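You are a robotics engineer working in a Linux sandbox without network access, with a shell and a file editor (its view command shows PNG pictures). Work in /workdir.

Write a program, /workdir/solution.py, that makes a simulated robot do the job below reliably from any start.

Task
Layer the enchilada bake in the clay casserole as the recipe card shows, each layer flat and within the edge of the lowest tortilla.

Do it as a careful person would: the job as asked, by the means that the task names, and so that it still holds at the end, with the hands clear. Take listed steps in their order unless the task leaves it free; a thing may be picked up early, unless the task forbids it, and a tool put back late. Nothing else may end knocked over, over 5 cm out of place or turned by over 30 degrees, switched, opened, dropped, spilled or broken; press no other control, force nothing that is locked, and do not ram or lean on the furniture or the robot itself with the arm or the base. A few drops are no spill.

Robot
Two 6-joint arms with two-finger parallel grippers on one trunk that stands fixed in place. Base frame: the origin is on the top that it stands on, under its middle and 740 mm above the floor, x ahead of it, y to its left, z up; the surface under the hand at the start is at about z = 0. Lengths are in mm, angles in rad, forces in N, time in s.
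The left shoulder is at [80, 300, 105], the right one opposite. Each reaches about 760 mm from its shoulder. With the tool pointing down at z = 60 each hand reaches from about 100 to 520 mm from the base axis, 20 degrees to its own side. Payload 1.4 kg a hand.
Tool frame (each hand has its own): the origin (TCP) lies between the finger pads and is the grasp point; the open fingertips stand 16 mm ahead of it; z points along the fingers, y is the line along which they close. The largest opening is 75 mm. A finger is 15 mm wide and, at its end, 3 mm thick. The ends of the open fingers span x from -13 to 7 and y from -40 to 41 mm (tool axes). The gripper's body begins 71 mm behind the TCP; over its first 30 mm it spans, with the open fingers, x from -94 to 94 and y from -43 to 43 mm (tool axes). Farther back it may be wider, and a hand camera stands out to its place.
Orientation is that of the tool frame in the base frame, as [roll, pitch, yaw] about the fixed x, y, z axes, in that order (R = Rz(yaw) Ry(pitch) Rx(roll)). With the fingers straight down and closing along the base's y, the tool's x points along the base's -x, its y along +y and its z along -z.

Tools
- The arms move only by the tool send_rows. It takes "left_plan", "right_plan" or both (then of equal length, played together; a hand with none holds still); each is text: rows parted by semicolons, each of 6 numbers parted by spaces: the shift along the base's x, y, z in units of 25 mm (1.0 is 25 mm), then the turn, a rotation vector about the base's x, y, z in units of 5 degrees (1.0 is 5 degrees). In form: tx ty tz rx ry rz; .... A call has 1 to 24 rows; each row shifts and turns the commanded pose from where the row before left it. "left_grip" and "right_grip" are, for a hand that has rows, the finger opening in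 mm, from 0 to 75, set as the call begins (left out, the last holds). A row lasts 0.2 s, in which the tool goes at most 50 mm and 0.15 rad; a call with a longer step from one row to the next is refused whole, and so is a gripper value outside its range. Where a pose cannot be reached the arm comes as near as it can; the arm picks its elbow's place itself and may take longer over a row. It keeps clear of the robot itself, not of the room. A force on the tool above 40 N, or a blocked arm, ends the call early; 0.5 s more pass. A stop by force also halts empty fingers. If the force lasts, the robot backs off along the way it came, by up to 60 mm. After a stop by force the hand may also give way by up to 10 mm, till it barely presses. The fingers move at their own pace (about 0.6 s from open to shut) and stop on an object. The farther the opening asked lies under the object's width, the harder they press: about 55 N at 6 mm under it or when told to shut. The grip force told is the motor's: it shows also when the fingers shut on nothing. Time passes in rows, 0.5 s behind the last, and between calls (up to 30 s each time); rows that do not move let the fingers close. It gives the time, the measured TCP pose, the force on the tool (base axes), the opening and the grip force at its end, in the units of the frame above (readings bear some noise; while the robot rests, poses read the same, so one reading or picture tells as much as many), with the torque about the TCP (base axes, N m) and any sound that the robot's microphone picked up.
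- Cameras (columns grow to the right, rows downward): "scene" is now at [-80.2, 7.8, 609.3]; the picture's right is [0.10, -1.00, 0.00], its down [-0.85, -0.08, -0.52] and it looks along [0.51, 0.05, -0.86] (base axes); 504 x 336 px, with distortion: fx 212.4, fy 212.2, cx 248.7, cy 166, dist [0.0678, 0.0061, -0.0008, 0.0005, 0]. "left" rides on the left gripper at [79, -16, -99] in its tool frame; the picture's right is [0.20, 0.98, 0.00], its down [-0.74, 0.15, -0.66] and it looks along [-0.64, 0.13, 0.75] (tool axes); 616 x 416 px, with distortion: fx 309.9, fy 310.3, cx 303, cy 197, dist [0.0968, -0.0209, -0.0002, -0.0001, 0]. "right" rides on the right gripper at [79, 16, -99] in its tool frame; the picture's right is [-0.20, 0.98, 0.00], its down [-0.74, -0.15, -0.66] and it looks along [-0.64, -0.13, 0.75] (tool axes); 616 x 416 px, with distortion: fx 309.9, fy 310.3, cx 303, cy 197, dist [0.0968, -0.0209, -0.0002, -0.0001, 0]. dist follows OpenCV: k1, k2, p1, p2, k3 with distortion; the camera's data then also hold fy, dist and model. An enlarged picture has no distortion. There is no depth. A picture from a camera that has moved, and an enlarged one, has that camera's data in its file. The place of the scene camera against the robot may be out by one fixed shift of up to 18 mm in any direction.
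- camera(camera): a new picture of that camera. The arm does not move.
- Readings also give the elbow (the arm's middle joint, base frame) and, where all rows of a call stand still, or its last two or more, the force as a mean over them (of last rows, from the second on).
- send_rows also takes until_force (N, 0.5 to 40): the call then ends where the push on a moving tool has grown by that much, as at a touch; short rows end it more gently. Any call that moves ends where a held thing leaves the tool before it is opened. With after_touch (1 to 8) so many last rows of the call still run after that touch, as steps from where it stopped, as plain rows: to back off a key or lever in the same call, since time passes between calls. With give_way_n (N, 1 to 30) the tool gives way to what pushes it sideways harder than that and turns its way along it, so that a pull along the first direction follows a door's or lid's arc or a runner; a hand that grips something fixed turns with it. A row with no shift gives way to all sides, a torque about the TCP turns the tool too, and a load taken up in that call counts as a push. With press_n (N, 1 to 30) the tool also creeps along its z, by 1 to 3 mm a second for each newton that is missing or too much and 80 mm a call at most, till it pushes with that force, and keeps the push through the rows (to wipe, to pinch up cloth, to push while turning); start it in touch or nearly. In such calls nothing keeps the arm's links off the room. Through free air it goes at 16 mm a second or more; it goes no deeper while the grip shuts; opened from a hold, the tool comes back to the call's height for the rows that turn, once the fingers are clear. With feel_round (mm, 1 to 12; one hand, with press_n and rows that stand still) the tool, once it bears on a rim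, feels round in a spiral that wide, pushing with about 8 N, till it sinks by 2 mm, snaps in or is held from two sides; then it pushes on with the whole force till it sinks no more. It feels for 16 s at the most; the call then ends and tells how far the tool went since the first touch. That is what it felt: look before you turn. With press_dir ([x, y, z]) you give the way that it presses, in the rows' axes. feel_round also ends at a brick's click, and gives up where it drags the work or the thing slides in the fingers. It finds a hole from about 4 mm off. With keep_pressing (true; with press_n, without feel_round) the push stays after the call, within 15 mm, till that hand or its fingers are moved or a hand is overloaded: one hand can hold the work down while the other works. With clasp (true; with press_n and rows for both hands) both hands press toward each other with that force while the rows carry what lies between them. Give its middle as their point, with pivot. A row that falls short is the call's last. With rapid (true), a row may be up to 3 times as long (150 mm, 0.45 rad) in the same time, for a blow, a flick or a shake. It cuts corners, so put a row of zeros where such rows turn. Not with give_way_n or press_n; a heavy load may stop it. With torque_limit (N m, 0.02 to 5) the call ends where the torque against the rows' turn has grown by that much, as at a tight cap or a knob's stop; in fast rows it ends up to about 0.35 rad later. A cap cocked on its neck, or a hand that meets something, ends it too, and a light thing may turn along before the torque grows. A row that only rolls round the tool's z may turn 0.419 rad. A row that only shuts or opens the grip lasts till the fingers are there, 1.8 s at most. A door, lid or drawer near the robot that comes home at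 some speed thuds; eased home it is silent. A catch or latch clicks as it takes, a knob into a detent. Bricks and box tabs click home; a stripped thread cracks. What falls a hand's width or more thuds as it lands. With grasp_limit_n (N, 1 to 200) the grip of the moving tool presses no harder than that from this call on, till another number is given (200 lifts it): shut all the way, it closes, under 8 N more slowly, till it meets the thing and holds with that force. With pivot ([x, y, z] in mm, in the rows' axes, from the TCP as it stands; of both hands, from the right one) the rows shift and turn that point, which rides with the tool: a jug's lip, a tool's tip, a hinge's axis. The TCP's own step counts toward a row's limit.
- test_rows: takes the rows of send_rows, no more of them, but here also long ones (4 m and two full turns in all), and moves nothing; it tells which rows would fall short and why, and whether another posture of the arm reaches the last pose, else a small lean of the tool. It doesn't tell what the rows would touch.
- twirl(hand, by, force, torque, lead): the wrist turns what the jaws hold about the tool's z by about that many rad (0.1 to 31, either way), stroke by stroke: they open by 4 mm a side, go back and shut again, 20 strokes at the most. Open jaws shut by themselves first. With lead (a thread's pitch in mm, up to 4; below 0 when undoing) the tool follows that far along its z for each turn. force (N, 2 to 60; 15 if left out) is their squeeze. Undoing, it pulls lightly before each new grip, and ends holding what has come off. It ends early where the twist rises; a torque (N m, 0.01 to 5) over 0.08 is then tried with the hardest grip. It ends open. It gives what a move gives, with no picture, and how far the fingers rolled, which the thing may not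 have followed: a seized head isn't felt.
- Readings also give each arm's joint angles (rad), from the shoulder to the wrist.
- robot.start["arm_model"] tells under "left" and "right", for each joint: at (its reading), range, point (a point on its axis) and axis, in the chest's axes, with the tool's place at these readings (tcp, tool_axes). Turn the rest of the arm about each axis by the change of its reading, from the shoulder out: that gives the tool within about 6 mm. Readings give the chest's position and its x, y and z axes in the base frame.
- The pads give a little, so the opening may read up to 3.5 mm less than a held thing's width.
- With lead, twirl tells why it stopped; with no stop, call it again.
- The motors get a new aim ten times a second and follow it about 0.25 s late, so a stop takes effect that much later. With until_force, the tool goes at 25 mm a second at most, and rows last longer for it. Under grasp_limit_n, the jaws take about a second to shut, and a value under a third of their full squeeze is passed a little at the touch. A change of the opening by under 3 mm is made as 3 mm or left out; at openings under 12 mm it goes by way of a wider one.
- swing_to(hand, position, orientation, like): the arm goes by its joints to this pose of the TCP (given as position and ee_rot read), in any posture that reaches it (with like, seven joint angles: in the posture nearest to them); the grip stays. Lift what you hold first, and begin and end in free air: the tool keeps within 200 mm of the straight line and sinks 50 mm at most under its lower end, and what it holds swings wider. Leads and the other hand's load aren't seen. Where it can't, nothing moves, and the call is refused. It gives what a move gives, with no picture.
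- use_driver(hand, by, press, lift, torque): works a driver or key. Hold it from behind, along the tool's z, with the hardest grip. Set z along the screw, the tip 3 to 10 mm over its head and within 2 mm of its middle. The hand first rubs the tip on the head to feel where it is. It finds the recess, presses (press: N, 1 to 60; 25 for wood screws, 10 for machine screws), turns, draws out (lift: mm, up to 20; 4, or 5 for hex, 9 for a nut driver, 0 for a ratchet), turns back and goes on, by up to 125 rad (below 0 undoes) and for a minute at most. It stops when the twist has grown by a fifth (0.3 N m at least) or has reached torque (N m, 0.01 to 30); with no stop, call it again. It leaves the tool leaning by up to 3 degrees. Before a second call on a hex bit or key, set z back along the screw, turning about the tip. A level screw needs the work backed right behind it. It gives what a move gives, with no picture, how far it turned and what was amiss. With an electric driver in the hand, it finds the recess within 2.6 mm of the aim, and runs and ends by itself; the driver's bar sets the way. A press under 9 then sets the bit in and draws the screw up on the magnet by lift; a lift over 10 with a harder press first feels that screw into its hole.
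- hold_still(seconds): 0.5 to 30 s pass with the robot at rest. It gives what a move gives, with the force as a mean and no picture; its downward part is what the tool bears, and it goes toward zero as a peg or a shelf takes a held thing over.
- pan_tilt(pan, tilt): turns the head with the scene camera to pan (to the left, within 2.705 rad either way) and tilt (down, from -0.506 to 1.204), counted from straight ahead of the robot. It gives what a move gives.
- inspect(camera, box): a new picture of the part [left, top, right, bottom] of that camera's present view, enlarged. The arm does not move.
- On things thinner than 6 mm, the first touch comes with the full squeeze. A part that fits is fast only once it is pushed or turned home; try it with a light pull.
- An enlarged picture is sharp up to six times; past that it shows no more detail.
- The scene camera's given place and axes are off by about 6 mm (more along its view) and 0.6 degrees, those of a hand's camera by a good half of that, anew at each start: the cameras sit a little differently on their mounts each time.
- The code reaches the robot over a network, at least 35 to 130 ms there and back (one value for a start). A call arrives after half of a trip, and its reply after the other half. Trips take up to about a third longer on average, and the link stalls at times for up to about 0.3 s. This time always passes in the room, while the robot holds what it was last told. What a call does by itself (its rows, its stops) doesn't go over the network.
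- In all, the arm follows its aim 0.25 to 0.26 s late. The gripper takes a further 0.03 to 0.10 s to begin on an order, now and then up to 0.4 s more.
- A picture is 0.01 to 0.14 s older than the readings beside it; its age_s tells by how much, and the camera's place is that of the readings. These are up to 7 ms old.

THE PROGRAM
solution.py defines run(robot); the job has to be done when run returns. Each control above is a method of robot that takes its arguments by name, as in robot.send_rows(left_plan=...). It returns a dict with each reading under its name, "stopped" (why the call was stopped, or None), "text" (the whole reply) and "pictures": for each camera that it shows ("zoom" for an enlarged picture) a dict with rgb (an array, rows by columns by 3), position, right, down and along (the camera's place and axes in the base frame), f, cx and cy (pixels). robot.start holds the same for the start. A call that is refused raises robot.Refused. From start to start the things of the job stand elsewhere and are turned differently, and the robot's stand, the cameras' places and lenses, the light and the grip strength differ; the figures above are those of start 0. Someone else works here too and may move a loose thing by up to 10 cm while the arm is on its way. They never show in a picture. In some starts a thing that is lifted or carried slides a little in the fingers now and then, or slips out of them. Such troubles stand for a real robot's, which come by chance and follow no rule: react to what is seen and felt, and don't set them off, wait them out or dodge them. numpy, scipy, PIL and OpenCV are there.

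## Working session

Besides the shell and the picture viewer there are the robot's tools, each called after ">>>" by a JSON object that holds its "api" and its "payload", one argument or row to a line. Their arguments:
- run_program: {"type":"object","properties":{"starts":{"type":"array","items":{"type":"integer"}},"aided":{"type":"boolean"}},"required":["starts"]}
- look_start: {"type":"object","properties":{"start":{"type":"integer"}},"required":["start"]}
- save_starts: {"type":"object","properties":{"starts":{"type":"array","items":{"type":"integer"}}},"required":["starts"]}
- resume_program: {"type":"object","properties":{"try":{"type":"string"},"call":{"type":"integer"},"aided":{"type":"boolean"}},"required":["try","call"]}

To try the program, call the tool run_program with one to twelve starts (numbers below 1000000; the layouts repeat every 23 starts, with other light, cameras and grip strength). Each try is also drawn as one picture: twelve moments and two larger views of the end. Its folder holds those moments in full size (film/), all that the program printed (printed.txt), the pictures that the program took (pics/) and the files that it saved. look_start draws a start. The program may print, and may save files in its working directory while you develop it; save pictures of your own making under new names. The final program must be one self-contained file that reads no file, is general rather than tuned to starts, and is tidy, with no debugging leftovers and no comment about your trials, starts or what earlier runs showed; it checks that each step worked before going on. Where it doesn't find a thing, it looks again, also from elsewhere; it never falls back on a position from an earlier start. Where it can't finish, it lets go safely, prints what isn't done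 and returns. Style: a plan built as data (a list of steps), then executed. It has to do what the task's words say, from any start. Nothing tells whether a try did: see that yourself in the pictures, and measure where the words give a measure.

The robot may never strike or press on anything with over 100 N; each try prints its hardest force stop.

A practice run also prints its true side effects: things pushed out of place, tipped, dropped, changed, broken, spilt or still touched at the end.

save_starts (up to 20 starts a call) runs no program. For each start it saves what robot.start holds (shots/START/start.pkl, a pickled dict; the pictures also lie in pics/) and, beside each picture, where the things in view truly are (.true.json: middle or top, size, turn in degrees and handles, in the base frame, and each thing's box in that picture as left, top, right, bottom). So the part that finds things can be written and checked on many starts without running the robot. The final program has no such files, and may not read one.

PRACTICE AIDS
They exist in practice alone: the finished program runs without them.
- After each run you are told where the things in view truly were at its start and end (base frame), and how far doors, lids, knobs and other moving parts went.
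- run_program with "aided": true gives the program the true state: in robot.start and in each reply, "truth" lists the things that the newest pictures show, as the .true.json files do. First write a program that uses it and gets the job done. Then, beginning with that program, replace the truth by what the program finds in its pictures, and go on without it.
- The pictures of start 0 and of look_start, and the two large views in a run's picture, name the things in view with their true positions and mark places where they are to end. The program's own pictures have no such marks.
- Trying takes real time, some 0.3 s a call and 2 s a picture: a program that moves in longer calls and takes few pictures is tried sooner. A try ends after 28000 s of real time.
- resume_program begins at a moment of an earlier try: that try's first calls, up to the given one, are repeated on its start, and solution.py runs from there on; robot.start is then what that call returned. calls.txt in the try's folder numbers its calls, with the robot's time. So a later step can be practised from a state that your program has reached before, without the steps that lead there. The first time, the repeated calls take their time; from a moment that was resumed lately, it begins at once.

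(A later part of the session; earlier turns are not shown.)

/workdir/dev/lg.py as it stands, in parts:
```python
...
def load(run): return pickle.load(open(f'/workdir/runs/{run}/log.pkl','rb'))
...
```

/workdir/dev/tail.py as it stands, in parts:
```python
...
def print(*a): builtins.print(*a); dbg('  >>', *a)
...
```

>>> {"api": "run_program", "payload": {
  "starts": [0,5],
  "aided": true
}}

```text
start 0: the program ran to its end; ended at 1025 s after 589 calls; force stops 0; side effects: none; picture: runs/015_start0/film.png
truly, at the start (base frame, mm): sauced tortilla middle [258.0, 362.0, 19.0], its own corners [[303.0, 310.0, 18.0], [311.0, 406.0, 19.0], [214.0, 415.0, 19.0], [206.0, 317.0, 19.0]], 100% lying open; sauced tortilla middle [273.0, 527.0, 19.0], its own corners [[338.0, 505.0, 19.0], [295.0, 592.0, 19.0], [207.0, 550.0, 19.0], [250.0, 461.0, 19.0]], 100% lying open; sauced tortilla middle [413.0, 432.0, 19.0], its own corners [[481.0, 447.0, 19.0], [399.0, 499.0, 19.0], [347.0, 418.0, 19.0], [428.0, 364.0, 19.0]], 100% lying open; cheese slice middle [282.0, -118.0, 19.0], its own corners [[313.0, -165.0, 19.0], [328.0, -87.0, 19.0], [251.0, -72.0, 19.0], [235.0, -150.0, 19.0]], 100% lying open; cheese slice middle [256.0, -248.0, 19.0], its own corners [[303.0, -278.0, 19.0], [285.0, -201.0, 19.0], [208.0, -218.0, 19.0], [225.0, -296.0, 19.0]], 100% lying open; cheese slice middle [230.0, -377.0, 19.0], its own corners [[286.0, -385.0, 19.0], [238.0, -323.0, 19.0], [175.0, -369.0, 19.0], [221.0, -433.0, 19.0]], 100% lying open; mushroom slice middle [544.0, -336.0, 13.0], turned 103.0 degrees; mushroom slice middle [414.0, -219.0, 13.0], turned -90.0 degrees; mushroom slice middle [414.0, -299.0, 13.0], turned -83.0 degrees; onion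 slice middle [511.0, -141.0, 13.0], turned -139.0 degrees; onion slice middle [596.0, -124.0, 5.0], turned 88.0 degrees; onion slice middle [498.0, -63.0, 5.0], turned -70.0 degrees; jalapeno ring middle [436.0, -59.0, 5.0], turned 172.0 degrees; jalapeno ring middle [622.0, -341.0, 5.0], turned 172.0 degrees; jalapeno ring middle [487.0, -208.0, 13.0], turned -179.0 degrees; clay casserole middle [352.0, 129.0, 22.0], turned -96.0 degrees
truly, at the end (base frame, mm): sauced tortilla middle [373.0, 126.0, 27.0], its own corners [[342.0, 186.0, 34.0], [314.0, 95.0, 26.0], [403.0, 69.0, 12.0], [429.0, 155.0, 8.0]], 100% lying open; sauced tortilla middle [330.0, 148.0, 10.0], its own corners [[358.0, 86.0, 8.0], [391.0, 177.0, 8.0], [305.0, 204.0, 26.0], [268.0, 120.0, 10.0]], 100% lying open; sauced tortilla middle [342.0, 143.0, 19.0], its own corners [[398.0, 103.0, 18.0], [379.0, 198.0, 13.0], [288.0, 180.0, 26.0], [301.0, 86.0, 20.0]], 100% lying open; cheese slice middle [327.0, 159.0, 24.0], its own corners [[273.0, 145.0, 24.0], [339.0, 106.0, 26.0], [381.0, 172.0, 23.0], [315.0, 211.0, 34.0]], 100% lying open; cheese slice middle [381.0, 117.0, 31.0], its own corners [[340.0, 79.0, 35.0], [418.0, 78.0, 21.0], [420.0, 154.0, 22.0], [343.0, 159.0, 39.0]], 100% lying open; jalapeno ring middle [338.0, 101.0, 41.0], turned -167.0 degrees; jalapeno ring middle [340.0, 160.0, 45.0], turned -118.0 degrees; jalapeno ring middle [396.0, 127.0, 41.0], turned -139.0 degrees; clay casserole middle [352.0, 129.0, 22.0], turned -96.0 degrees; long slatted rack middle [256.0, -248.0, 9.0], turned -101.0 degrees; square slatted rack middle [343.0, 439.0, 9.0], turned -96.0 degrees; filling board middle [472.0, -220.0, 4.0], turned -90.0 degrees
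layer 6, onion slice 2 of 3: the onion slice has been moved
layer 6, onion slice 3 of 3: the onion slice has been moved
layer 9, jalapeno ring 1 of 3: the jalapeno ring has been moved
layer 9, jalapeno ring 3 of 3: the jalapeno ring has been moved
The bake is layered.

start 5: the program ran to its end; ended at 1973 s after 1025 calls; force stops 0; side effects: none; picture: runs/015_start5/film.png
truly, at the start (base frame, mm): sauced tortilla middle [233.0, 364.0, 19.0], its own corners [[275.0, 310.0, 18.0], [288.0, 407.0, 19.0], [191.0, 419.0, 19.0], [179.0, 322.0, 19.0]], 100% lying open; sauced tortilla middle [254.0, 529.0, 19.0], its own corners [[318.0, 504.0, 19.0], [279.0, 593.0, 19.0], [189.0, 554.0, 19.0], [229.0, 464.0, 19.0]], 100% lying open; sauced tortilla middle [391.0, 428.0, 19.0], its own corners [[459.0, 440.0, 19.0], [379.0, 495.0, 19.0], [324.0, 417.0, 19.0], [402.0, 359.0, 19.0]], 100% lying open; cheese slice middle [223.0, -76.0, 19.0], its own corners [[267.0, -109.0, 19.0], [256.0, -31.0, 19.0], [178.0, -42.0, 19.0], [189.0, -121.0, 19.0]], 100% lying open; cheese slice middle [241.0, -207.0, 19.0], its own corners [[295.0, -219.0, 19.0], [253.0, -153.0, 19.0], [186.0, -194.0, 19.0], [228.0, -262.0, 19.0]], 100% lying open; cheese slice middle [260.0, -337.0, 19.0], its own corners [[315.0, -326.0, 19.0], [249.0, -283.0, 19.0], [205.0, -348.0, 19.0], [270.0, -393.0, 19.0]], 100% lying open; mushroom slice middle [456.0, -140.0, 13.0], turned 132.0 degrees; mushroom slice middle [541.0, -303.0, 13.0], turned 151.0 degrees; mushroom slice middle [621.0, -233.0, 5.0], turned 110.0 degrees; onion slice middle [397.0, -317.0, 13.0], turned 38.0 degrees; onion slice middle [391.0, -48.0, 5.0], turned -44.0 degrees; onion slice middle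 [488.0, -414.0, 5.0], turned -14.0 degrees; jalapeno ring middle [495.0, -15.0, 5.0], turned -86.0 degrees; jalapeno ring middle [480.0, -68.0, 5.0], turned -84.0 degrees; jalapeno ring middle [454.0, -341.0, 13.0], turned -58.0 degrees; clay casserole middle [298.0, 135.0, 22.0], turned -95.0 degrees
truly, at the end (base frame, mm): sauced tortilla middle [286.0, 125.0, 29.0], its own corners [[278.0, 192.0, 35.0], [225.0, 118.0, 8.0], [292.0, 59.0, 17.0], [354.0, 131.0, 34.0]], 100% lying open; sauced tortilla middle [290.0, 146.0, 18.0], its own corners [[333.0, 92.0, 19.0], [343.0, 187.0, 12.0], [247.0, 200.0, 22.0], [237.0, 104.0, 8.0]], 100% lying open; sauced tortilla middle [300.0, 152.0, 8.0], its own corners [[370.0, 157.0, 8.0], [296.0, 220.0, 8.0], [233.0, 148.0, 8.0], [305.0, 83.0, 8.0]], 100% lying open; cheese slice middle [306.0, 159.0, 10.0], its own corners [[329.0, 108.0, 10.0], [356.0, 182.0, 11.0], [282.0, 209.0, 10.0], [255.0, 135.0, 11.0]], 100% lying open; cheese slice middle [289.0, 147.0, 22.0], its own corners [[254.0, 104.0, 21.0], [332.0, 111.0, 24.0], [325.0, 189.0, 17.0], [246.0, 183.0, 23.0]], 100% lying open; cheese slice middle [303.0, 134.0, 36.0], its own corners [[291.0, 80.0, 36.0], [357.0, 121.0, 36.0], [315.0, 186.0, 26.0], [249.0, 148.0, 34.0]], 100% lying open; jalapeno ring middle [331.0, 136.0, 45.0], turned -39.0 degrees; jalapeno ring middle [261.0, 109.0, 42.0], turned -78.0 degrees; jalapeno ring middle [462.0, -344.0, 14.0], turned -20.0 degrees; clay casserole middle [298.0, 135.0, 22.0], turned -95.0 degrees; square slatted rack middle [318.0, 437.0, 9.0], turned -97.0 degrees; long slatted rack middle [242.0, -207.0, 9.0], turned -82.0 degrees; recipe card middle [641.0, 126.0, 133.0], turned -90.0 degrees; filling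 board middle [472.0, -213.0, 4.0], turned -90.0 degrees
layer 3, mushroom slice 1 of 3: stopped in row 14 (right hand): the held thing left the tool; the commanded pose is now the measured one
layer 3, mushroom slice 3 of 3: the mushroom slice has been moved
layer 3, mushroom slice 3 of 3: the left camera can't get a view
layer 3, mushroom slice 3 of 3: the mushroom slice has been moved
layer 9, jalapeno ring 1 of 3: the fingers missed the jalapeno ring
layer 9, jalapeno ring 3 of 3: no jalapeno ring is to be seen
layer 9, jalapeno ring 3 of 3: no jalapeno ring is to be seen
layer 9, jalapeno ring 3 of 3: no jalapeno ring is to be seen
layer 9, jalapeno ring 3 of 3: no jalapeno ring is to be seen
layer 9, jalapeno ring 3 of 3: no jalapeno ring is to be seen
layer 9, jalapeno ring 3 of 3: no jalapeno ring is to be seen
Not done: layer 9, jalapeno ring 3 of 3; check layer 9; take the hands away
```

```bash
cd /workdir && cat runs/015_start0/dbg.txt | cut -c1-260
```

```text
== look over the table t 0 cpu 0
   card 0.73
   wall 0.73
   wall 0.69
   l: ca[2,0] to[5,1] to[4,-1] to[5,0] ch[0,-2] ch[-1,-2] r: ch[-1,-1] ch[-2,-1] ch[-2,-3] ca[-1,-3] card [554,130] walls -470.0 734.0
== layer 1, tortilla 1 of 1 t 77 cpu 11
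   slats -6 gap 4.149999999999999 racks [] to[3,0]
   edge left [276,527,19] hd 350 p 57 r -90 off [-53.8,0.0,-3.4] w 26 spare 4.5
   grip 0 -> 1.7 tip [225.7,538.5,18.4] hd 23 p 52 F [-2,-2,2] 55.3
   held [-51.3,3.1,9.0] tip [262,529,154] 1.7
   grip 12 -> 11.6 tip [310.8,160.0,15.0] hd 22 p 65 F [0,1,1] 0.1
== check layer 1 t 131 cpu 13
   RESULT dish [2,1] off [8.2,-1.8] h 9.0 [8,-1,8] top 14.0 open 1.0
== layer 2, cheese slice 1 of 1 t 134 cpu 14
   slats -9 gap -14.0 racks [-96.0] ch[-2,-2]
   edge right [280,-120,19] hd 160 p 57 r 90 off [-41.6,0.0,-3.4] w 26 spare 5.0
   grip 0 -> 1.7 tip [315.1,-132.6,18.0] hd 129 p 51 F [4,0,0] 54.8
   held [-38.8,1.7,9.0] tip [282,-119,128] 1.7
   grip 12 -> 11.6 tip [333.0,97.3,18.6] hd 10 p 56 F [-1,-1,-1] 0.1
== check layer 2 t 184 cpu 16
   RESULT dish [-1,-2] off [8.2,-1.8] h 11.0 [11,-10,10] top 11.0 open 1.0
== layer 3, mushroom slice 1 of 3 t 187 cpu 16
   pinch right [413,-298,18] mu[-1,1,0] turn 89 hd 5 p 72 r 0 off [1.3,0.0,-6.3] w 56 clear [79]
   grip 0 -> 32.6 tip [413.1,-298.9,11.1] hd 4 p 72 F [-1,1,1] 8.8
   held [0.3,0.0,-7.1] 32.0
   grip 45 -> 45.2 tip [341.2,99.7,16.2] hd 65 p 72 F [-1,-1,1] 0.3
== layer 3, mushroom slice 2 of 3 t 226 cpu 21
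   pinch right [413,-220,18] mu[-1,-1,0] turn 91 hd 355 p 72 r 0 off [1.3,0.0,-6.3] w 56 clear [79]
   grip 0 -> 32.6 tip [412.7,-220.0,11.0] hd -5 p 72 F [-2,-1,2] 6.1
   held [0.8,0.0,-5.8] 32.0
   grip 45 -> 44.2 tip [348.2,157.6,19.0] hd 58 p 65 F [3,4,1] 0.1
== layer 3, mushroom slice 3 of 3 t 257 cpu 24
   card 0.78
   pinch right [543,-336,15] mu[-1,0,-3] turn 82 hd 10 p 72 r 0 off [-1.7,0.5,-6.3] w 56 clear [58]
   grip 0 -> 33.7 tip [540.9,-332.6,7.0] hd 12 p 72 F [6,0,4] 3.5
   held [-1.7,0.5,-6.3] 33.7
   grip 46 -> 45.9 tip [390.2,121.8,16.7] hd 54 p 69 F [0,0,0] 0.0
== check layer 3 t 289 cpu 27
   RESULT dish [-1,-1] off [8.2,-1.8] h 21.0 [40,-4,14] tilt 1 [-1,31,16] tilt 0 [-13,-35,16] tilt 8
== layer 4, tortilla 1 of 1 t 294 cpu 28
   slats -6 gap -1.3500000000000014 racks [-96.0, -101.0] to[0,1]
   edge left [416,432,19] hd 355 p 57 r -90 off [-54.0,3.0,-3.4] w 26 spare 3.9
   grip 0 -> 1.7 tip [362.7,439.6,15.8] hd 28 p 52 F [-3,-1,-1] 54.7
   held [-52.8,2.1,9.0] tip [402,436,153] 1.7
   grip 12 -> 11.6 tip [318.8,156.2,30.6] hd 4 p 53 F [2,-2,1] 0.1
== check layer 4 t 336 cpu 30
   RESULT dish [2,1] off [8.2,-1.8] h 23.0 [-23,18,10] top 29.0 open 1.0 [12,-1,18] top 24.0 open 1.0
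== layer 5, cheese slice 1 of 1 t 339 cpu 31
   slats -10 gap 22.75 racks [-96.0, -101.0] ch[-1,0]
   edge right [255,-248,19] hd 150 p 65 r 90 off [-41.8,3.0,-4.0] w 26 spare 4.7
   grip 0 -> 1.7 tip [288.2,-271.6,16.9] hd 110 p 59 F [1,-1,0] 54.8
   held [-43.3,6.2,9.0] tip [255,-251,128] 1.7
   grip 12 -> 11.6 tip [329.3,94.1,32.6] hd 23 p 53 F [0,-1,0] 0.0
== check layer 5 t 388 cpu 33
   RESULT dish [-1,-1] off [8.2,-1.8] h 25.0 [-32,20,14] top 31.0 open 1.0 [7,-3,22] top 26.0 open 1.0
== layer 6, onion slice 1 of 3 t 391 cpu 33
   card 0.81
   pinch right [508,-142,18] on[-3,0,0] turn 179 hd 35 p 72 r 0 off [0.3,0.0,-6.3] w 40 clear [45]
   grip 0 -> 21.4 tip [510.8,-140.6,11.3] hd 34 p 72 F [-3,-1,0] 6.3
   held [1.4,0.0,-6.7] 21.4
   grip 33 -> 33.3 tip [342.8,100.5,30.7] hd 53 p 72 F [0,0,0] 0.1
== layer 6, onion slice 2 of 3 t 428 cpu 37
   card 0.8
   pinch right [496,-63,10] on[-2,0,0] turn 92 hd 20 p 72 r 0 off [-3.2,0.2,-6.3] w 62 clear [25]
  >> layer 6, onion slice 2 of 3: the onion slice has been moved
   card 0.8
   pinch right [593,-123,10] on[-3,1,0] turn 171 hd 75 p 46 r 0 off [7.7,-0.5,-4.1] w 41 clear [22]
   grip 0 -> 20.7 tip [596.1,-115.0,2.8] hd 75 p 47 F [-7,0,-1] 8.8
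   held [9.3,-0.5,-2.9] 20.7
   grip 33 -> 32.6 tip [352.3,157.8,34.1] hd 18 p 47 F [1,0,0] 0.0
== layer 6, onion slice 3 of 3 t 483 cpu 45
   card 0.77
   pinch left [512,4,10] on[-3,-1,0] turn 5 hd 305 p 72 r 0 off [-2.2,-0.2,-6.3] w 40 clear [17]
  >> layer 6, onion slice 3 of 3: the onion slice has been moved
   card 0.73
   pinch right [513,6,10] on[-2,1,0] turn 90 hd 30 p 68 r 0 off [-3.1,0.0,-5.9] w 61 clear [20]
   grip 0 -> 40.8 tip [511.1,5.8,2.2] hd 31 p 68 F [-4,-2,-1] 18.5
   held [-4.8,0.0,-7.5] 42.2
   grip 53 -> 53.0 tip [388.9,119.3,25.8] hd 54 p 68 F [1,2,2] 0.1
== check layer 6 t 554 cpu 56
   RESULT dish [-1,-1] off [8.2,-1.8] h 35.0 [-5,-27,29] tilt 8 [-6,27,31] tilt 2 [42,-6,26] tilt 7
== layer 7, tortilla 1 of 1 t 559 cpu 56
   slats -6 gap -4.600000000000001 racks [-96.0, -101.0] to[0,-1]
   edge left [261,363,19] hd 170 p 69 r 90 off [-57.5,0.0,-3.2] w 26 spare 5.5
   grip 0 -> 1.4 tip [316.7,353.6,15.7] hd 127 p 62 F [3,0,0] 54.8
   held [-56.8,3.5,9.0] tip [277,359,153] 1.4
   grip 12 -> 12.2 tip [315.6,159.4,43.8] hd -63 p 53 F [3,0,1] 0.1
== check layer 7 t 609 cpu 58
   RESULT dish [2,1] off [8.2,-1.8] h 37.0 [16,0,28] top 41.0 open 1.0 [-23,19,10] top 28.0 open 1.0 [-12,15,20] top 30.0 open 1.0
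== layer 8, cheese slice 1 of 1 t 612 cpu 59
   slats -9 gap 14.5 racks [-96.0, -101.0] ch[0,0]
   edge right [230,-377,19] hd 180 p 69 r -90 off [-44.5,-3.0,-3.2] w 26 spare 6.9
   grip 0 -> 1.4 tip [275.9,-374.7,17.9] hd -135 p 62 F [0,0,0] 55.1
   held [-49.4,-3.9,9.0] tip [233,-373,128] 1.4
   grip 12 -> 11.9 tip [332.3,84.2,45.3] hd 88 p 53 F [3,2,1] 0.1
== check layer 8 t 671 cpu 61
   RESULT dish [-2,-1] off [8.2,-1.8] h 39.0 [-32,22,14] top 31.0 open 1.0 [-26,31,24] top 41.0 open 1.0 [10,-3,35] top 41.0 open 1.0
== layer 9, jalapeno ring 1 of 3 t 674 cpu 61
   card 0.72
   pinch right [486,-207,17] ja[-2,2,-1] turn 10 hd 10 p 72 r 0 off [0.3,0.0,-6.3] w 46 clear [78]
  >> layer 9, jalapeno ring 1 of 3: the jalapeno ring has been moved
   card 0.71
   pinch right [434,-59,10] ja[-2,0,0] turn 35 hd 35 p 72 r 0 off [0.3,0.0,-6.3] w 46 clear [61]
   grip 0 -> 26.2 tip [433.9,-57.7,3.3] hd 35 p 72 F [-1,-1,0] 7.3
   held [0.5,0.0,-6.2] 26.2
   grip 38 -> 38.1 tip [339.4,99.6,44.1] hd 54 p 72 F [-3,-5,0] 0.1
== layer 9, jalapeno ring 2 of 3 t 722 cpu 68
   card 0.74
   pinch right [620,-340,9] ja[-2,1,-1] turn 175 hd 355 p 64 r 0 off [1.4,0.0,-5.5] w 46 clear [32]
   grip 0 -> 27.2 tip [619.2,-339.4,-0.1] hd -5 p 65 F [4,0,0] 3.5
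   held [-0.1,0.0,-9.5] 27.2
   grip 39 -> 39.1 tip [343.6,156.6,42.6] hd 61 p 64 F [1,0,0] 0.0
== layer 9, jalapeno ring 3 of 3 t 762 cpu 72
   pinch right [484,-209,18] ja[-4,0,0] turn 10 hd 10 p 72 r 0 off [0.3,0.0,-6.3] w 46 clear [79]
  >> layer 9, jalapeno ring 3 of 3: the jalapeno ring has been moved
   pinch right [484,-209,18] ja[-4,0,0] turn 10 hd 10 p 72 r 0 off [0.3,0.0,-6.3] w 46 clear [79]
   grip 0 -> 26.2 tip [484.1,-207.8,10.2] hd 11 p 72 F [-2,-1,1] 6.9
   held [-0.0,0.0,-7.5] 26.2
   grip 38 -> 38.4 tip [392.2,124.4,42.7] hd 54 p 63 F [0,-1,0] 0.0
== check layer 9 t 1013 cpu 118
   RESULT dish [-2,0] off [8.2,-1.8] h 49.0 [-14,-28,41] tilt 10 [-12,31,45] tilt 6 [44,-2,41] tilt 9
== take the hands away t 1019 cpu 118
  >> The bake is layered.
end 1024.7 calls 589 pics 137 cpu 119
```

View /workdir/runs/015_start0/film.png

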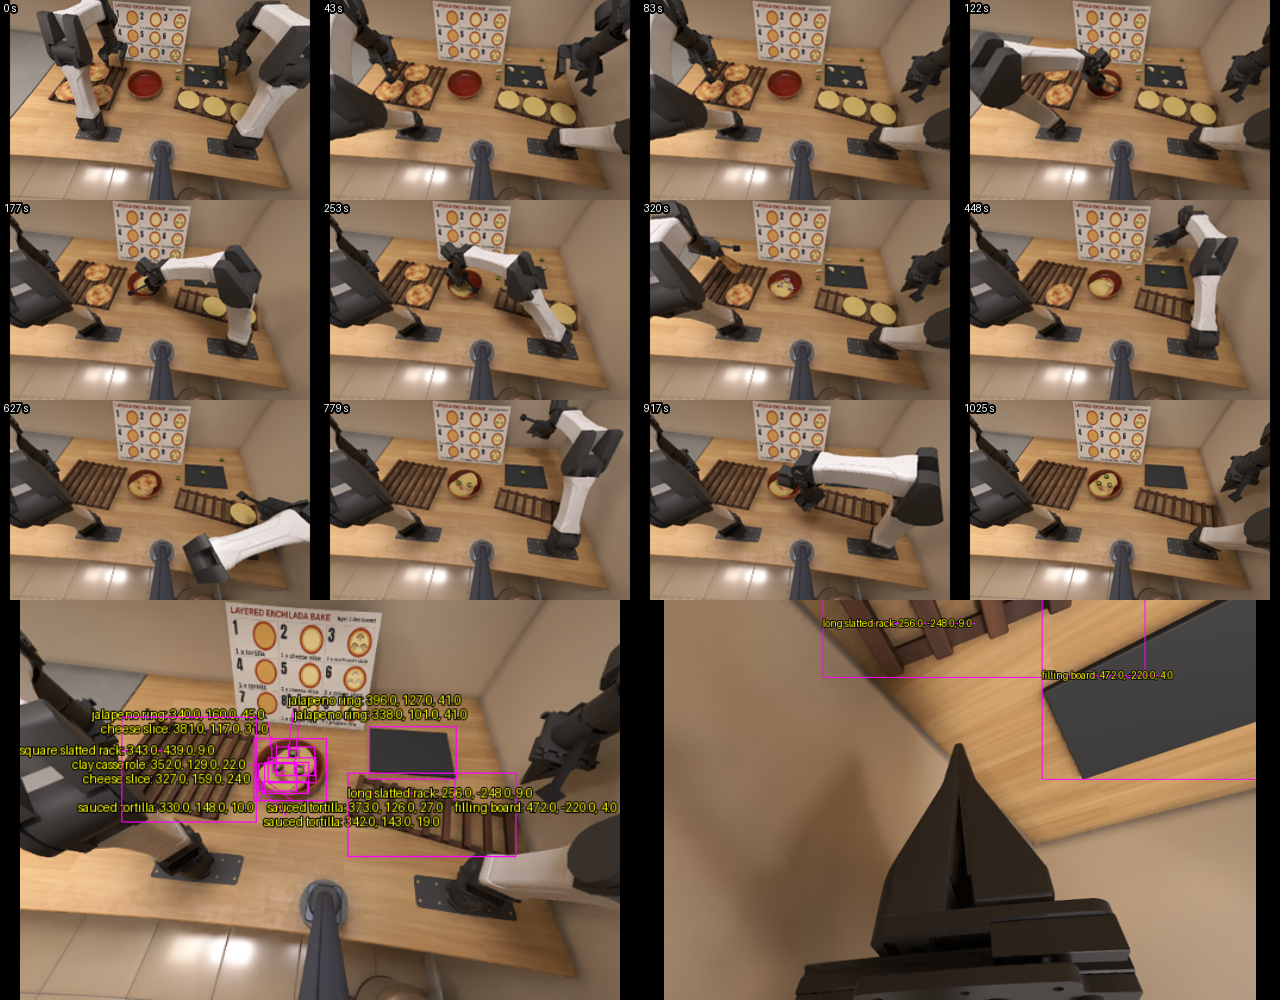

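```bash
cd /workdir && ls -la --time-style=full-iso runs/015_start0 runs/015_start5 | cut -c24-; ls -la --time-style=full-iso runs/015_start0/pics | awk 'NR%25==4{print $7,$9}'; head -5 runs/015_start0/calls.txt; tail -3 runs/015_start0/calls.txt
```

```text
nt    4096 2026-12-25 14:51:03.557784903 +0000 .
nt    4096 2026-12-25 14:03:28.217680542 +0000 ..
nt   12379 1970-01-01 00:00:00.000000000 +0000 calls.txt
nt    7212 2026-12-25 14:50:13.354476585 +0000 dbg.txt
nt    4096 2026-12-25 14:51:03.397784897 +0000 film
nt 1402670 1970-01-01 00:00:00.000000000 +0000 film.png
nt 3262918 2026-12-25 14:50:13.397783069 +0000 log.pkl
nt   12288 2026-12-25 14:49:51.345782263 +0000 pics
nt     269 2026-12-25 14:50:13.354476585 +0000 printed.txt
nt 1406144 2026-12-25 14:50:13.405783070 +0000 snaps.pkl
nt   87937 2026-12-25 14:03:28.146397388 +0000 solution.py



nt    4096 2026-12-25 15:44:29.605902081 +0000 .
nt    4096 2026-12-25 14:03:28.217680542 +0000 ..
nt   22083 1970-01-01 00:00:00.000000000 +0000 calls.txt
nt    8326 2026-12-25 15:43:04.461898969 +0000 dbg.txt
nt    4096 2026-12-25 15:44:29.361902072 +0000 film
nt 1488115 1970-01-01 00:00:00.000000000 +0000 film.png
nt 5639137 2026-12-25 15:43:04.525898972 +0000 log.pkl
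nt   20480 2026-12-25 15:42:54.395249972 +0000 pics
nt     850 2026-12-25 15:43:04.461898969 +0000 printed.txt
nt 2852739 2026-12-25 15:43:04.537898972 +0000 snaps.pkl
nt   87937 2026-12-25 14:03:28.223696514 +0000 solution.py
00:00:00.000000000 000_left.json
00:00:00.000000000 037_right.png
00:00:00.000000000 097_left.json
00:00:00.000000000 160_right.png
00:00:00.000000000 232_left.json
00:00:00.000000000 288_right.png
00:00:00.000000000 358_left.json
00:00:00.000000000 414_left.png
00:00:00.000000000 480_right.json
00:00:00.000000000 536_right.png
00:00:00.000000000 587_right.json
00:00:00.000000000 631_right.png
1 1.8 s send_rows
2 2.6 s send_rows
3 2.7 s camera
4 5.7 s send_rows
5 6.5 s send_rows
587 1019.3 s camera
588 1020.2 s send_rows
589 1024.7 s send_rows
```

```bash
cd /workdir && cat runs/015_start5/dbg.txt | cut -c1-230 | grep -v "   card"
```

```text
== look over the table t 0 cpu 0
   wall 0.74
   wall 0.65
   l: to[1,-2] to[2,-3] to[2,-1] ca[1,-2] ch[5,-10] r: ch[-2,0] ch[0,0] ch[1,-1] ca[3,-3] card [548,122] walls -473.0 737.0
== layer 1, tortilla 1 of 1 t 77 cpu 11
   slats -8 gap 0.14999999999999858 racks [-97.0, -82.0] to[0,-2]
   edge left [391,426,19] hd 350 p 57 r -90 off [-54.1,0.0,-3.4] w 26 spare 3.8
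   grip 0 -> 1.6 tip [337.4,436.3,15.7] hd 22 p 53 F [-2,-1,0] 50.6
   held [-54.3,0.4,9.0] tip [375,429,153] 1.6
   grip 12 -> 11.5 tip [253.5,164.5,16.2] hd 16 p 66 F [1,-1,0] 0.2
== check layer 1 t 124 cpu 13
   RESULT dish [0,-1] off [-3.0,-0.6] h 9.0 [-3,-1,9] top 13.0 open 1.0
== layer 2, cheese slice 1 of 1 t 127 cpu 14
   slats 7 gap -14.25 racks [-97.0, -82.0] ch[-2,-1]
   edge left [221,-77,19] hd 20 p 57 r 90 off [-40.7,-3.0,-3.4] w 26 spare 5.5
   grip 0 -> 1.8 tip [186.3,-94.0,17.7] hd -13 p 52 F [-2,-4,2] 51.0
   held [-36.4,-6.3,9.0] tip [221,-79,123] 1.8
   grip 12 -> 11.7 tip [260.7,148.8,18.3] hd -71 p 56 F [1,-1,1] 0.1
== check layer 2 t 170 cpu 17
   RESULT dish [-1,-1] off [-3.0,-0.6] h 11.0 [-1,-4,10] top 13.0 open 1.0
== layer 3, mushroom slice 1 of 3 t 172 cpu 17
   pinch right [540,-302,18] mu[-1,1,0] turn 19 hd 355 p 72 r 0 off [0.3,0.5,-6.3] w 54 clear [58]
   grip 0 -> 30.4 tip [541.9,-300.5,14.6] hd -5 p 72 F [3,-1,0] 4.0
   held [0.6,0.5,-7.0] 30.4
   !! 139 stopped in row 14 (right hand): the held thing left the tool; the commanded pose is now the measured one []
  >> layer 3, mushroom slice 1 of 3: stopped in row 14 (right hand): the held thing left the tool; the commanded pose is now the measured one
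   grip 14 -> 13.9 tip [358.3,30.5,66.0] hd 47 p 73 F [-2,-3,-1] 0.1
   pinch right [620,-233,10] mu[-1,0,0] turn 82 hd 10 p 64 r 0 off [-0.6,0.5,-5.5] w 56 clear [30]
   grip 0 -> 33.8 tip [618.1,-231.7,0.4] hd 10 p 64 F [-6,-1,0] 3.0
   held [-0.4,0.5,-5.4] 33.8
   grip 46 -> 45.8 tip [278.3,161.9,16.0] hd 72 p 64 F [1,1,2] 0.1
== layer 3, mushroom slice 2 of 3 t 253 cpu 25
   pinch right [455,-140,18] mu[-1,0,0] turn 83 hd 35 p 72 r 0 off [-1.2,0.5,-6.3] w 56 clear [78]
   grip 0 -> 33.8 tip [453.1,-139.8,9.6] hd 35 p 72 F [-2,-2,0] 3.3
   held [-0.3,0.5,-5.6] 33.8
   grip 46 -> 45.8 tip [279.8,102.6,16.1] hd 54 p 72 F [0,1,2] 0.1
== layer 3, mushroom slice 3 of 3 t 290 cpu 30
   pinch right [411,-6,10] mu[-1,-1,0] turn 97 hd 85 p 72 r 0 off [-1.2,-0.5,-6.3] w 56 clear [34]
  >> layer 3, mushroom slice 3 of 3: the mushroom slice has been moved
  >> layer 3, mushroom slice 3 of 3: the left camera can't get a view
   grip 14 -> 13.9 tip [395.2,12.6,110.1] hd 42 p 82 F [0,0,0] 0.0
   pinch right [411,-7,10] mu[-1,-2,0] turn 97 hd 85 p 72 r 0 off [-1.2,-0.5,-6.3] w 56 clear [34]
  >> layer 3, mushroom slice 3 of 3: the mushroom slice has been moved
   pinch left [409,-7,10] mu[-3,-2,0] turn 162 hd 330 p 72 r 0 off [0.3,0.5,-6.3] w 54 clear [36]
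   grip 0 -> 30.6 tip [408.5,-6.0,1.3] hd -30 p 72 F [1,-2,1] 4.9
   held [0.2,0.5,-7.2] 30.4
   grip 43 -> 42.4 tip [326.9,133.8,14.4] hd -24 p 72 F [-3,2,-1] 0.0
== check layer 3 t 370 cpu 44
   RESULT dish [-1,-1] off [-3.0,-0.6] h 21.0 [-4,-19,16] tilt 0 [29,-5,16] tilt 0 [-23,40,16] tilt 1
== layer 4, tortilla 1 of 1 t 375 cpu 45
   slats -8 gap 5.399999999999999 racks [-97.0, -82.0] to[2,-2]
   edge left [256,527,19] hd 345 p 57 r -90 off [-53.7,-3.0,-3.4] w 26 spare 5.1
   grip 0 -> 1.6 tip [201.5,540.8,17.2] hd 19 p 52 F [-2,0,4] 51.4
   held [-56.1,0.1,9.0] tip [240,528,154] 1.6
   grip 12 -> 11.5 tip [247.5,166.4,29.3] hd 1 p 57 F [1,-1,2] 0.1
== check layer 4 t 420 cpu 47
   RESULT dish [0,-1] off [-3.0,-0.6] h 23.0 [-3,1,18] top 24.0 open 1.0 [5,15,8] top 12.0 open 1.0
== layer 5, cheese slice 1 of 1 t 423 cpu 47
   slats 9 gap 22.25 racks [-97.0, -82.0] ch[-1,-1]
   edge right [241,-208,19] hd 165 p 69 r 90 off [-42.8,0.0,-3.2] w 26 spare 5.0
   grip 0 -> 1.6 tip [280.8,-217.5,16.4] hd 121 p 62 F [2,-1,1] 50.5
   held [-44.7,0.7,9.0] tip [244,-208,129] 1.6
   grip 12 -> 11.5 tip [273.9,92.1,30.0] hd 28 p 53 F [1,2,-2] 0.1
== check layer 5 t 477 cpu 50
   RESULT dish [0,-2] off [-3.0,-0.6] h 25.0 [10,21,10] top 11.0 open 1.0 [-3,0,23] top 26.0 open 1.0
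== layer 6, onion slice 1 of 3 t 479 cpu 50
   pinch right [397,-316,16] on[0,1,-2] turn 179 hd 35 p 72 r 0 off [0.3,0.0,-6.3] w 40 clear [77]
   grip 0 -> 21.6 tip [396.4,-315.6,8.5] hd 35 p 72 F [-1,0,0] 3.5
   held [0.6,0.0,-6.3] 21.6
   grip 34 -> 33.6 tip [279.3,104.0,29.8] hd 60 p 72 F [-1,-2,0] 0.1
== layer 6, onion slice 2 of 3 t 514 cpu 53
   pinch right [391,-50,10] on[0,-2,0] turn 93 hd 45 p 72 r 0 off [-3.7,0.8,-6.3] w 62 clear [59]
   grip 0 -> 43.4 tip [387.6,-50.5,1.8] hd 46 p 72 F [0,-1,1] 3.2
   held [-3.4,0.8,-5.7] 43.4
   grip 55 -> 55.4 tip [325.4,129.7,29.5] hd 60 p 72 F [0,0,0] 0.2
== layer 6, onion slice 3 of 3 t 543 cpu 57
   pinch right [487,-414,10] on[-1,0,0] turn 102 hd 270 p 52 r 0 off [5.5,-2.0,-4.6] w 61 clear [24]
   grip 0 -> 42.4 tip [483.9,-419.9,3.1] hd -91 p 52 F [1,0,2] 2.1
   held [6.1,-2.0,-4.6] 42.4
   grip 54 -> 54.4 tip [282.7,164.5,33.0] hd 60 p 52 F [0,-1,0] 0.1
== check layer 6 t 581 cpu 61
   RESULT dish [0,-2] off [-3.0,-0.6] h 35.0 [-18,-31,30] tilt 7 [28,1,31] tilt 0 [-19,29,30] tilt 2
== layer 7, tortilla 1 of 1 t 586 cpu 61
   slats -8 gap -3.8500000000000014 racks [-97.0, -82.0] to[0,-1]
   edge left [234,364,19] hd 170 p 65 r 90 off [-56.5,0.0,-4.0] w 26 spare 5.3
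   grip 0 -> 1.6 tip [288.4,355.4,12.6] hd 132 p 59 F [4,-1,1] 50.9
   held [-54.6,-1.5,9.0] tip [249,361,152] 1.6
   grip 12 -> 11.5 tip [249.5,164.5,42.9] hd -69 p 53 F [-2,0,-1] 0.1
== check layer 7 t 648 cpu 63
   RESULT dish [-1,-1] off [-3.0,-0.6] h 37.0 [-6,-7,29] top 40.0 open 0.99 [-6,11,18] top 23.0 open 1.0 [4,18,8] top 12.0 open 1.0
== layer 8, cheese slice 1 of 1 t 651 cpu 64
   slats 8 gap 12.75 racks [-97.0, -82.0] ch[0,-1]
   edge right [260,-338,19] hd 195 p 69 r -90 off [-44.3,-3.0,-3.2] w 26 spare 6.5
   grip 0 -> 1.6 tip [300.9,-322.6,15.9] hd -121 p 62 F [-1,1,0] 51.0
   held [-43.9,-2.7,9.0] tip [260,-332,128] 1.6
   grip 12 -> 11.5 tip [276.0,92.5,46.7] hd 95 p 53 F [2,4,-2] 0.1
== check layer 8 t 715 cpu 66
   RESULT dish [0,-2] off [-3.0,-0.6] h 39.0 [9,24,10] top 11.0 open 1.0 [-7,12,23] top 25.0 open 1.0 [-4,2,37] top 41.0 open 1.0
== layer 9, jalapeno ring 1 of 3 t 718 cpu 66
   pinch right [454,-343,13] ja[0,-2,-5] turn 160 hd 340 p 64 r 0 off [1.4,0.0,-5.5] w 46 clear [65]
   grip 0 -> 9.2 tip [456.8,-344.4,8.8] hd -20 p 63 F [0,0,1] 16.9
  >> layer 9, jalapeno ring 1 of 3: the fingers missed the jalapeno ring
   grip 14 -> 14.1 tip [456.6,-345.0,8.3] hd -20 p 63 F [-2,0,1] 0.1
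   pinch right [478,-69,10] ja[-2,-1,0] turn 50 hd 50 p 72 r 0 off [0.3,0.0,-6.3] w 46 clear [38]
   grip 0 -> 26.4 tip [477.1,-68.0,0.9] hd 51 p 72 F [-3,-2,0] 5.8
   held [0.2,0.0,-9.0] 26.4
   grip 38 -> 38.5 tip [279.7,102.3,41.3] hd 59 p 72 F [1,2,0] 0.1
== layer 9, jalapeno ring 2 of 3 t 780 cpu 74
   pinch right [493,-16,10] ja[-2,-1,0] turn 10 hd 10 p 72 r 0 off [0.3,0.0,-6.3] w 46 clear [25]
   grip 0 -> 26.6 tip [494.3,-15.6,5.2] hd 11 p 72 F [-3,-1,1] 6.7
   held [0.7,0.0,-8.7] 26.6
   grip 39 -> 38.5 tip [328.5,133.6,44.5] hd 60 p 69 F [3,5,2] 0.0
== layer 9, jalapeno ring 3 of 3 t 818 cpu 78
  >> layer 9, jalapeno ring 3 of 3: no jalapeno ring is to be seen
   grip 14 -> 13.9 tip [210.6,-8.1,113.3] hd -163 p 89 F [-1,-3,-2] 0.0
  >> layer 9, jalapeno ring 3 of 3: no jalapeno ring is to be seen
   grip 14 -> 13.9 tip [393.8,649.0,127.3] hd 11 p 63 F [-2,-4,-1] 0.1
  >> layer 9, jalapeno ring 3 of 3: no jalapeno ring is to be seen
   grip 14 -> 13.9 tip [322.3,311.9,127.2] hd -1 p 54 F [1,1,2] 0.0
  >> layer 9, jalapeno ring 3 of 3: no jalapeno ring is to be seen
   grip 14 -> 13.9 tip [605.6,349.3,161.9] hd 0 p 63 F [0,0,0] 0.0
  >> layer 9, jalapeno ring 3 of 3: no jalapeno ring is to be seen
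   grip 14 -> 13.9 tip [554.0,379.6,122.2] hd 7 p 63 F [-4,0,-1] 0.1
  >> layer 9, jalapeno ring 3 of 3: no jalapeno ring is to be seen
   grip 14 -> 13.9 tip [482.7,366.3,124.8] hd -28 p 63 F [1,1,0] 0.1
  >> Not done: layer 9, jalapeno ring 3 of 3; check layer 9; take the hands away
end 1972.5 calls 1025 pics 251 cpu 276
```

```bash
cd /workdir && cat > dev/drift.py <<'EOF'
import pickle, sys, numpy as np
def series(run):
    st, calls = pickle.load(open(f'runs/{run}/log.pkl','rb'))
    d = np.array([t for t in st['truth'] if 'cass' in t['name']][0]['centre'], float) if any('cass' in t['name'] for t in st['truth']) else None
    out=[]
    for i,(n,kw,tag,r) in enumerate(calls):
        T=r.get('truth')
        if not T or not r.get('pictures'): continue
        for t in T:
            if 'cass' in t['name']: d=np.array(t['centre'],float)
        if d is None: continue
        L=[(t['name'].replace('sauced ','')[:2], (np.array(t['centre'])-[d[0],d[1],0]).round().astype(int).tolist(), t) for t in T if np.hypot(*(np.array(t['centre'])-d)[:2])<100 and 'cass' not in t['name']]
        if L: out.append((i+1, r['time'], tag, sorted(L,key=lambda a:a[1][2])))
    return out
if __name__=='__main__':
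    for i,t,tag,L in series(sys.argv[1]):
        print(i, round(t), tag[:12].replace('layer ','L'), ' '.join(n+str(c).replace(' ','') for n,c,_ in L))
EOF
python dev/drift.py 015_start0; python - <<'EOF'
import pickle
st, calls = pickle.load(open('/workdir/runs/015_start0/log.pkl','rb'))
import collections
print(collections.Counter((n, bool(r.get('truth')), bool(r.get('pictures'))) for n,kw,tag,r in calls))
EOF
```

```text
Counter({('send_rows', True, False): 452, ('camera', True, True): 137})Traceback (most recent call last):
  File "/workdir/dev/drift.py", line 16, in <module>
    for i,t,tag,L in series(sys.argv[1]):
                     ~~~~~~^^^^^^^^^^^^^
  File "/workdir/dev/drift.py", line 13, in series
    if L: out.append((i+1, r['time'], tag, sorted(L,key=lambda a:a[1][2])))
                           ~^^^^^^^^
KeyError: 'time'
```

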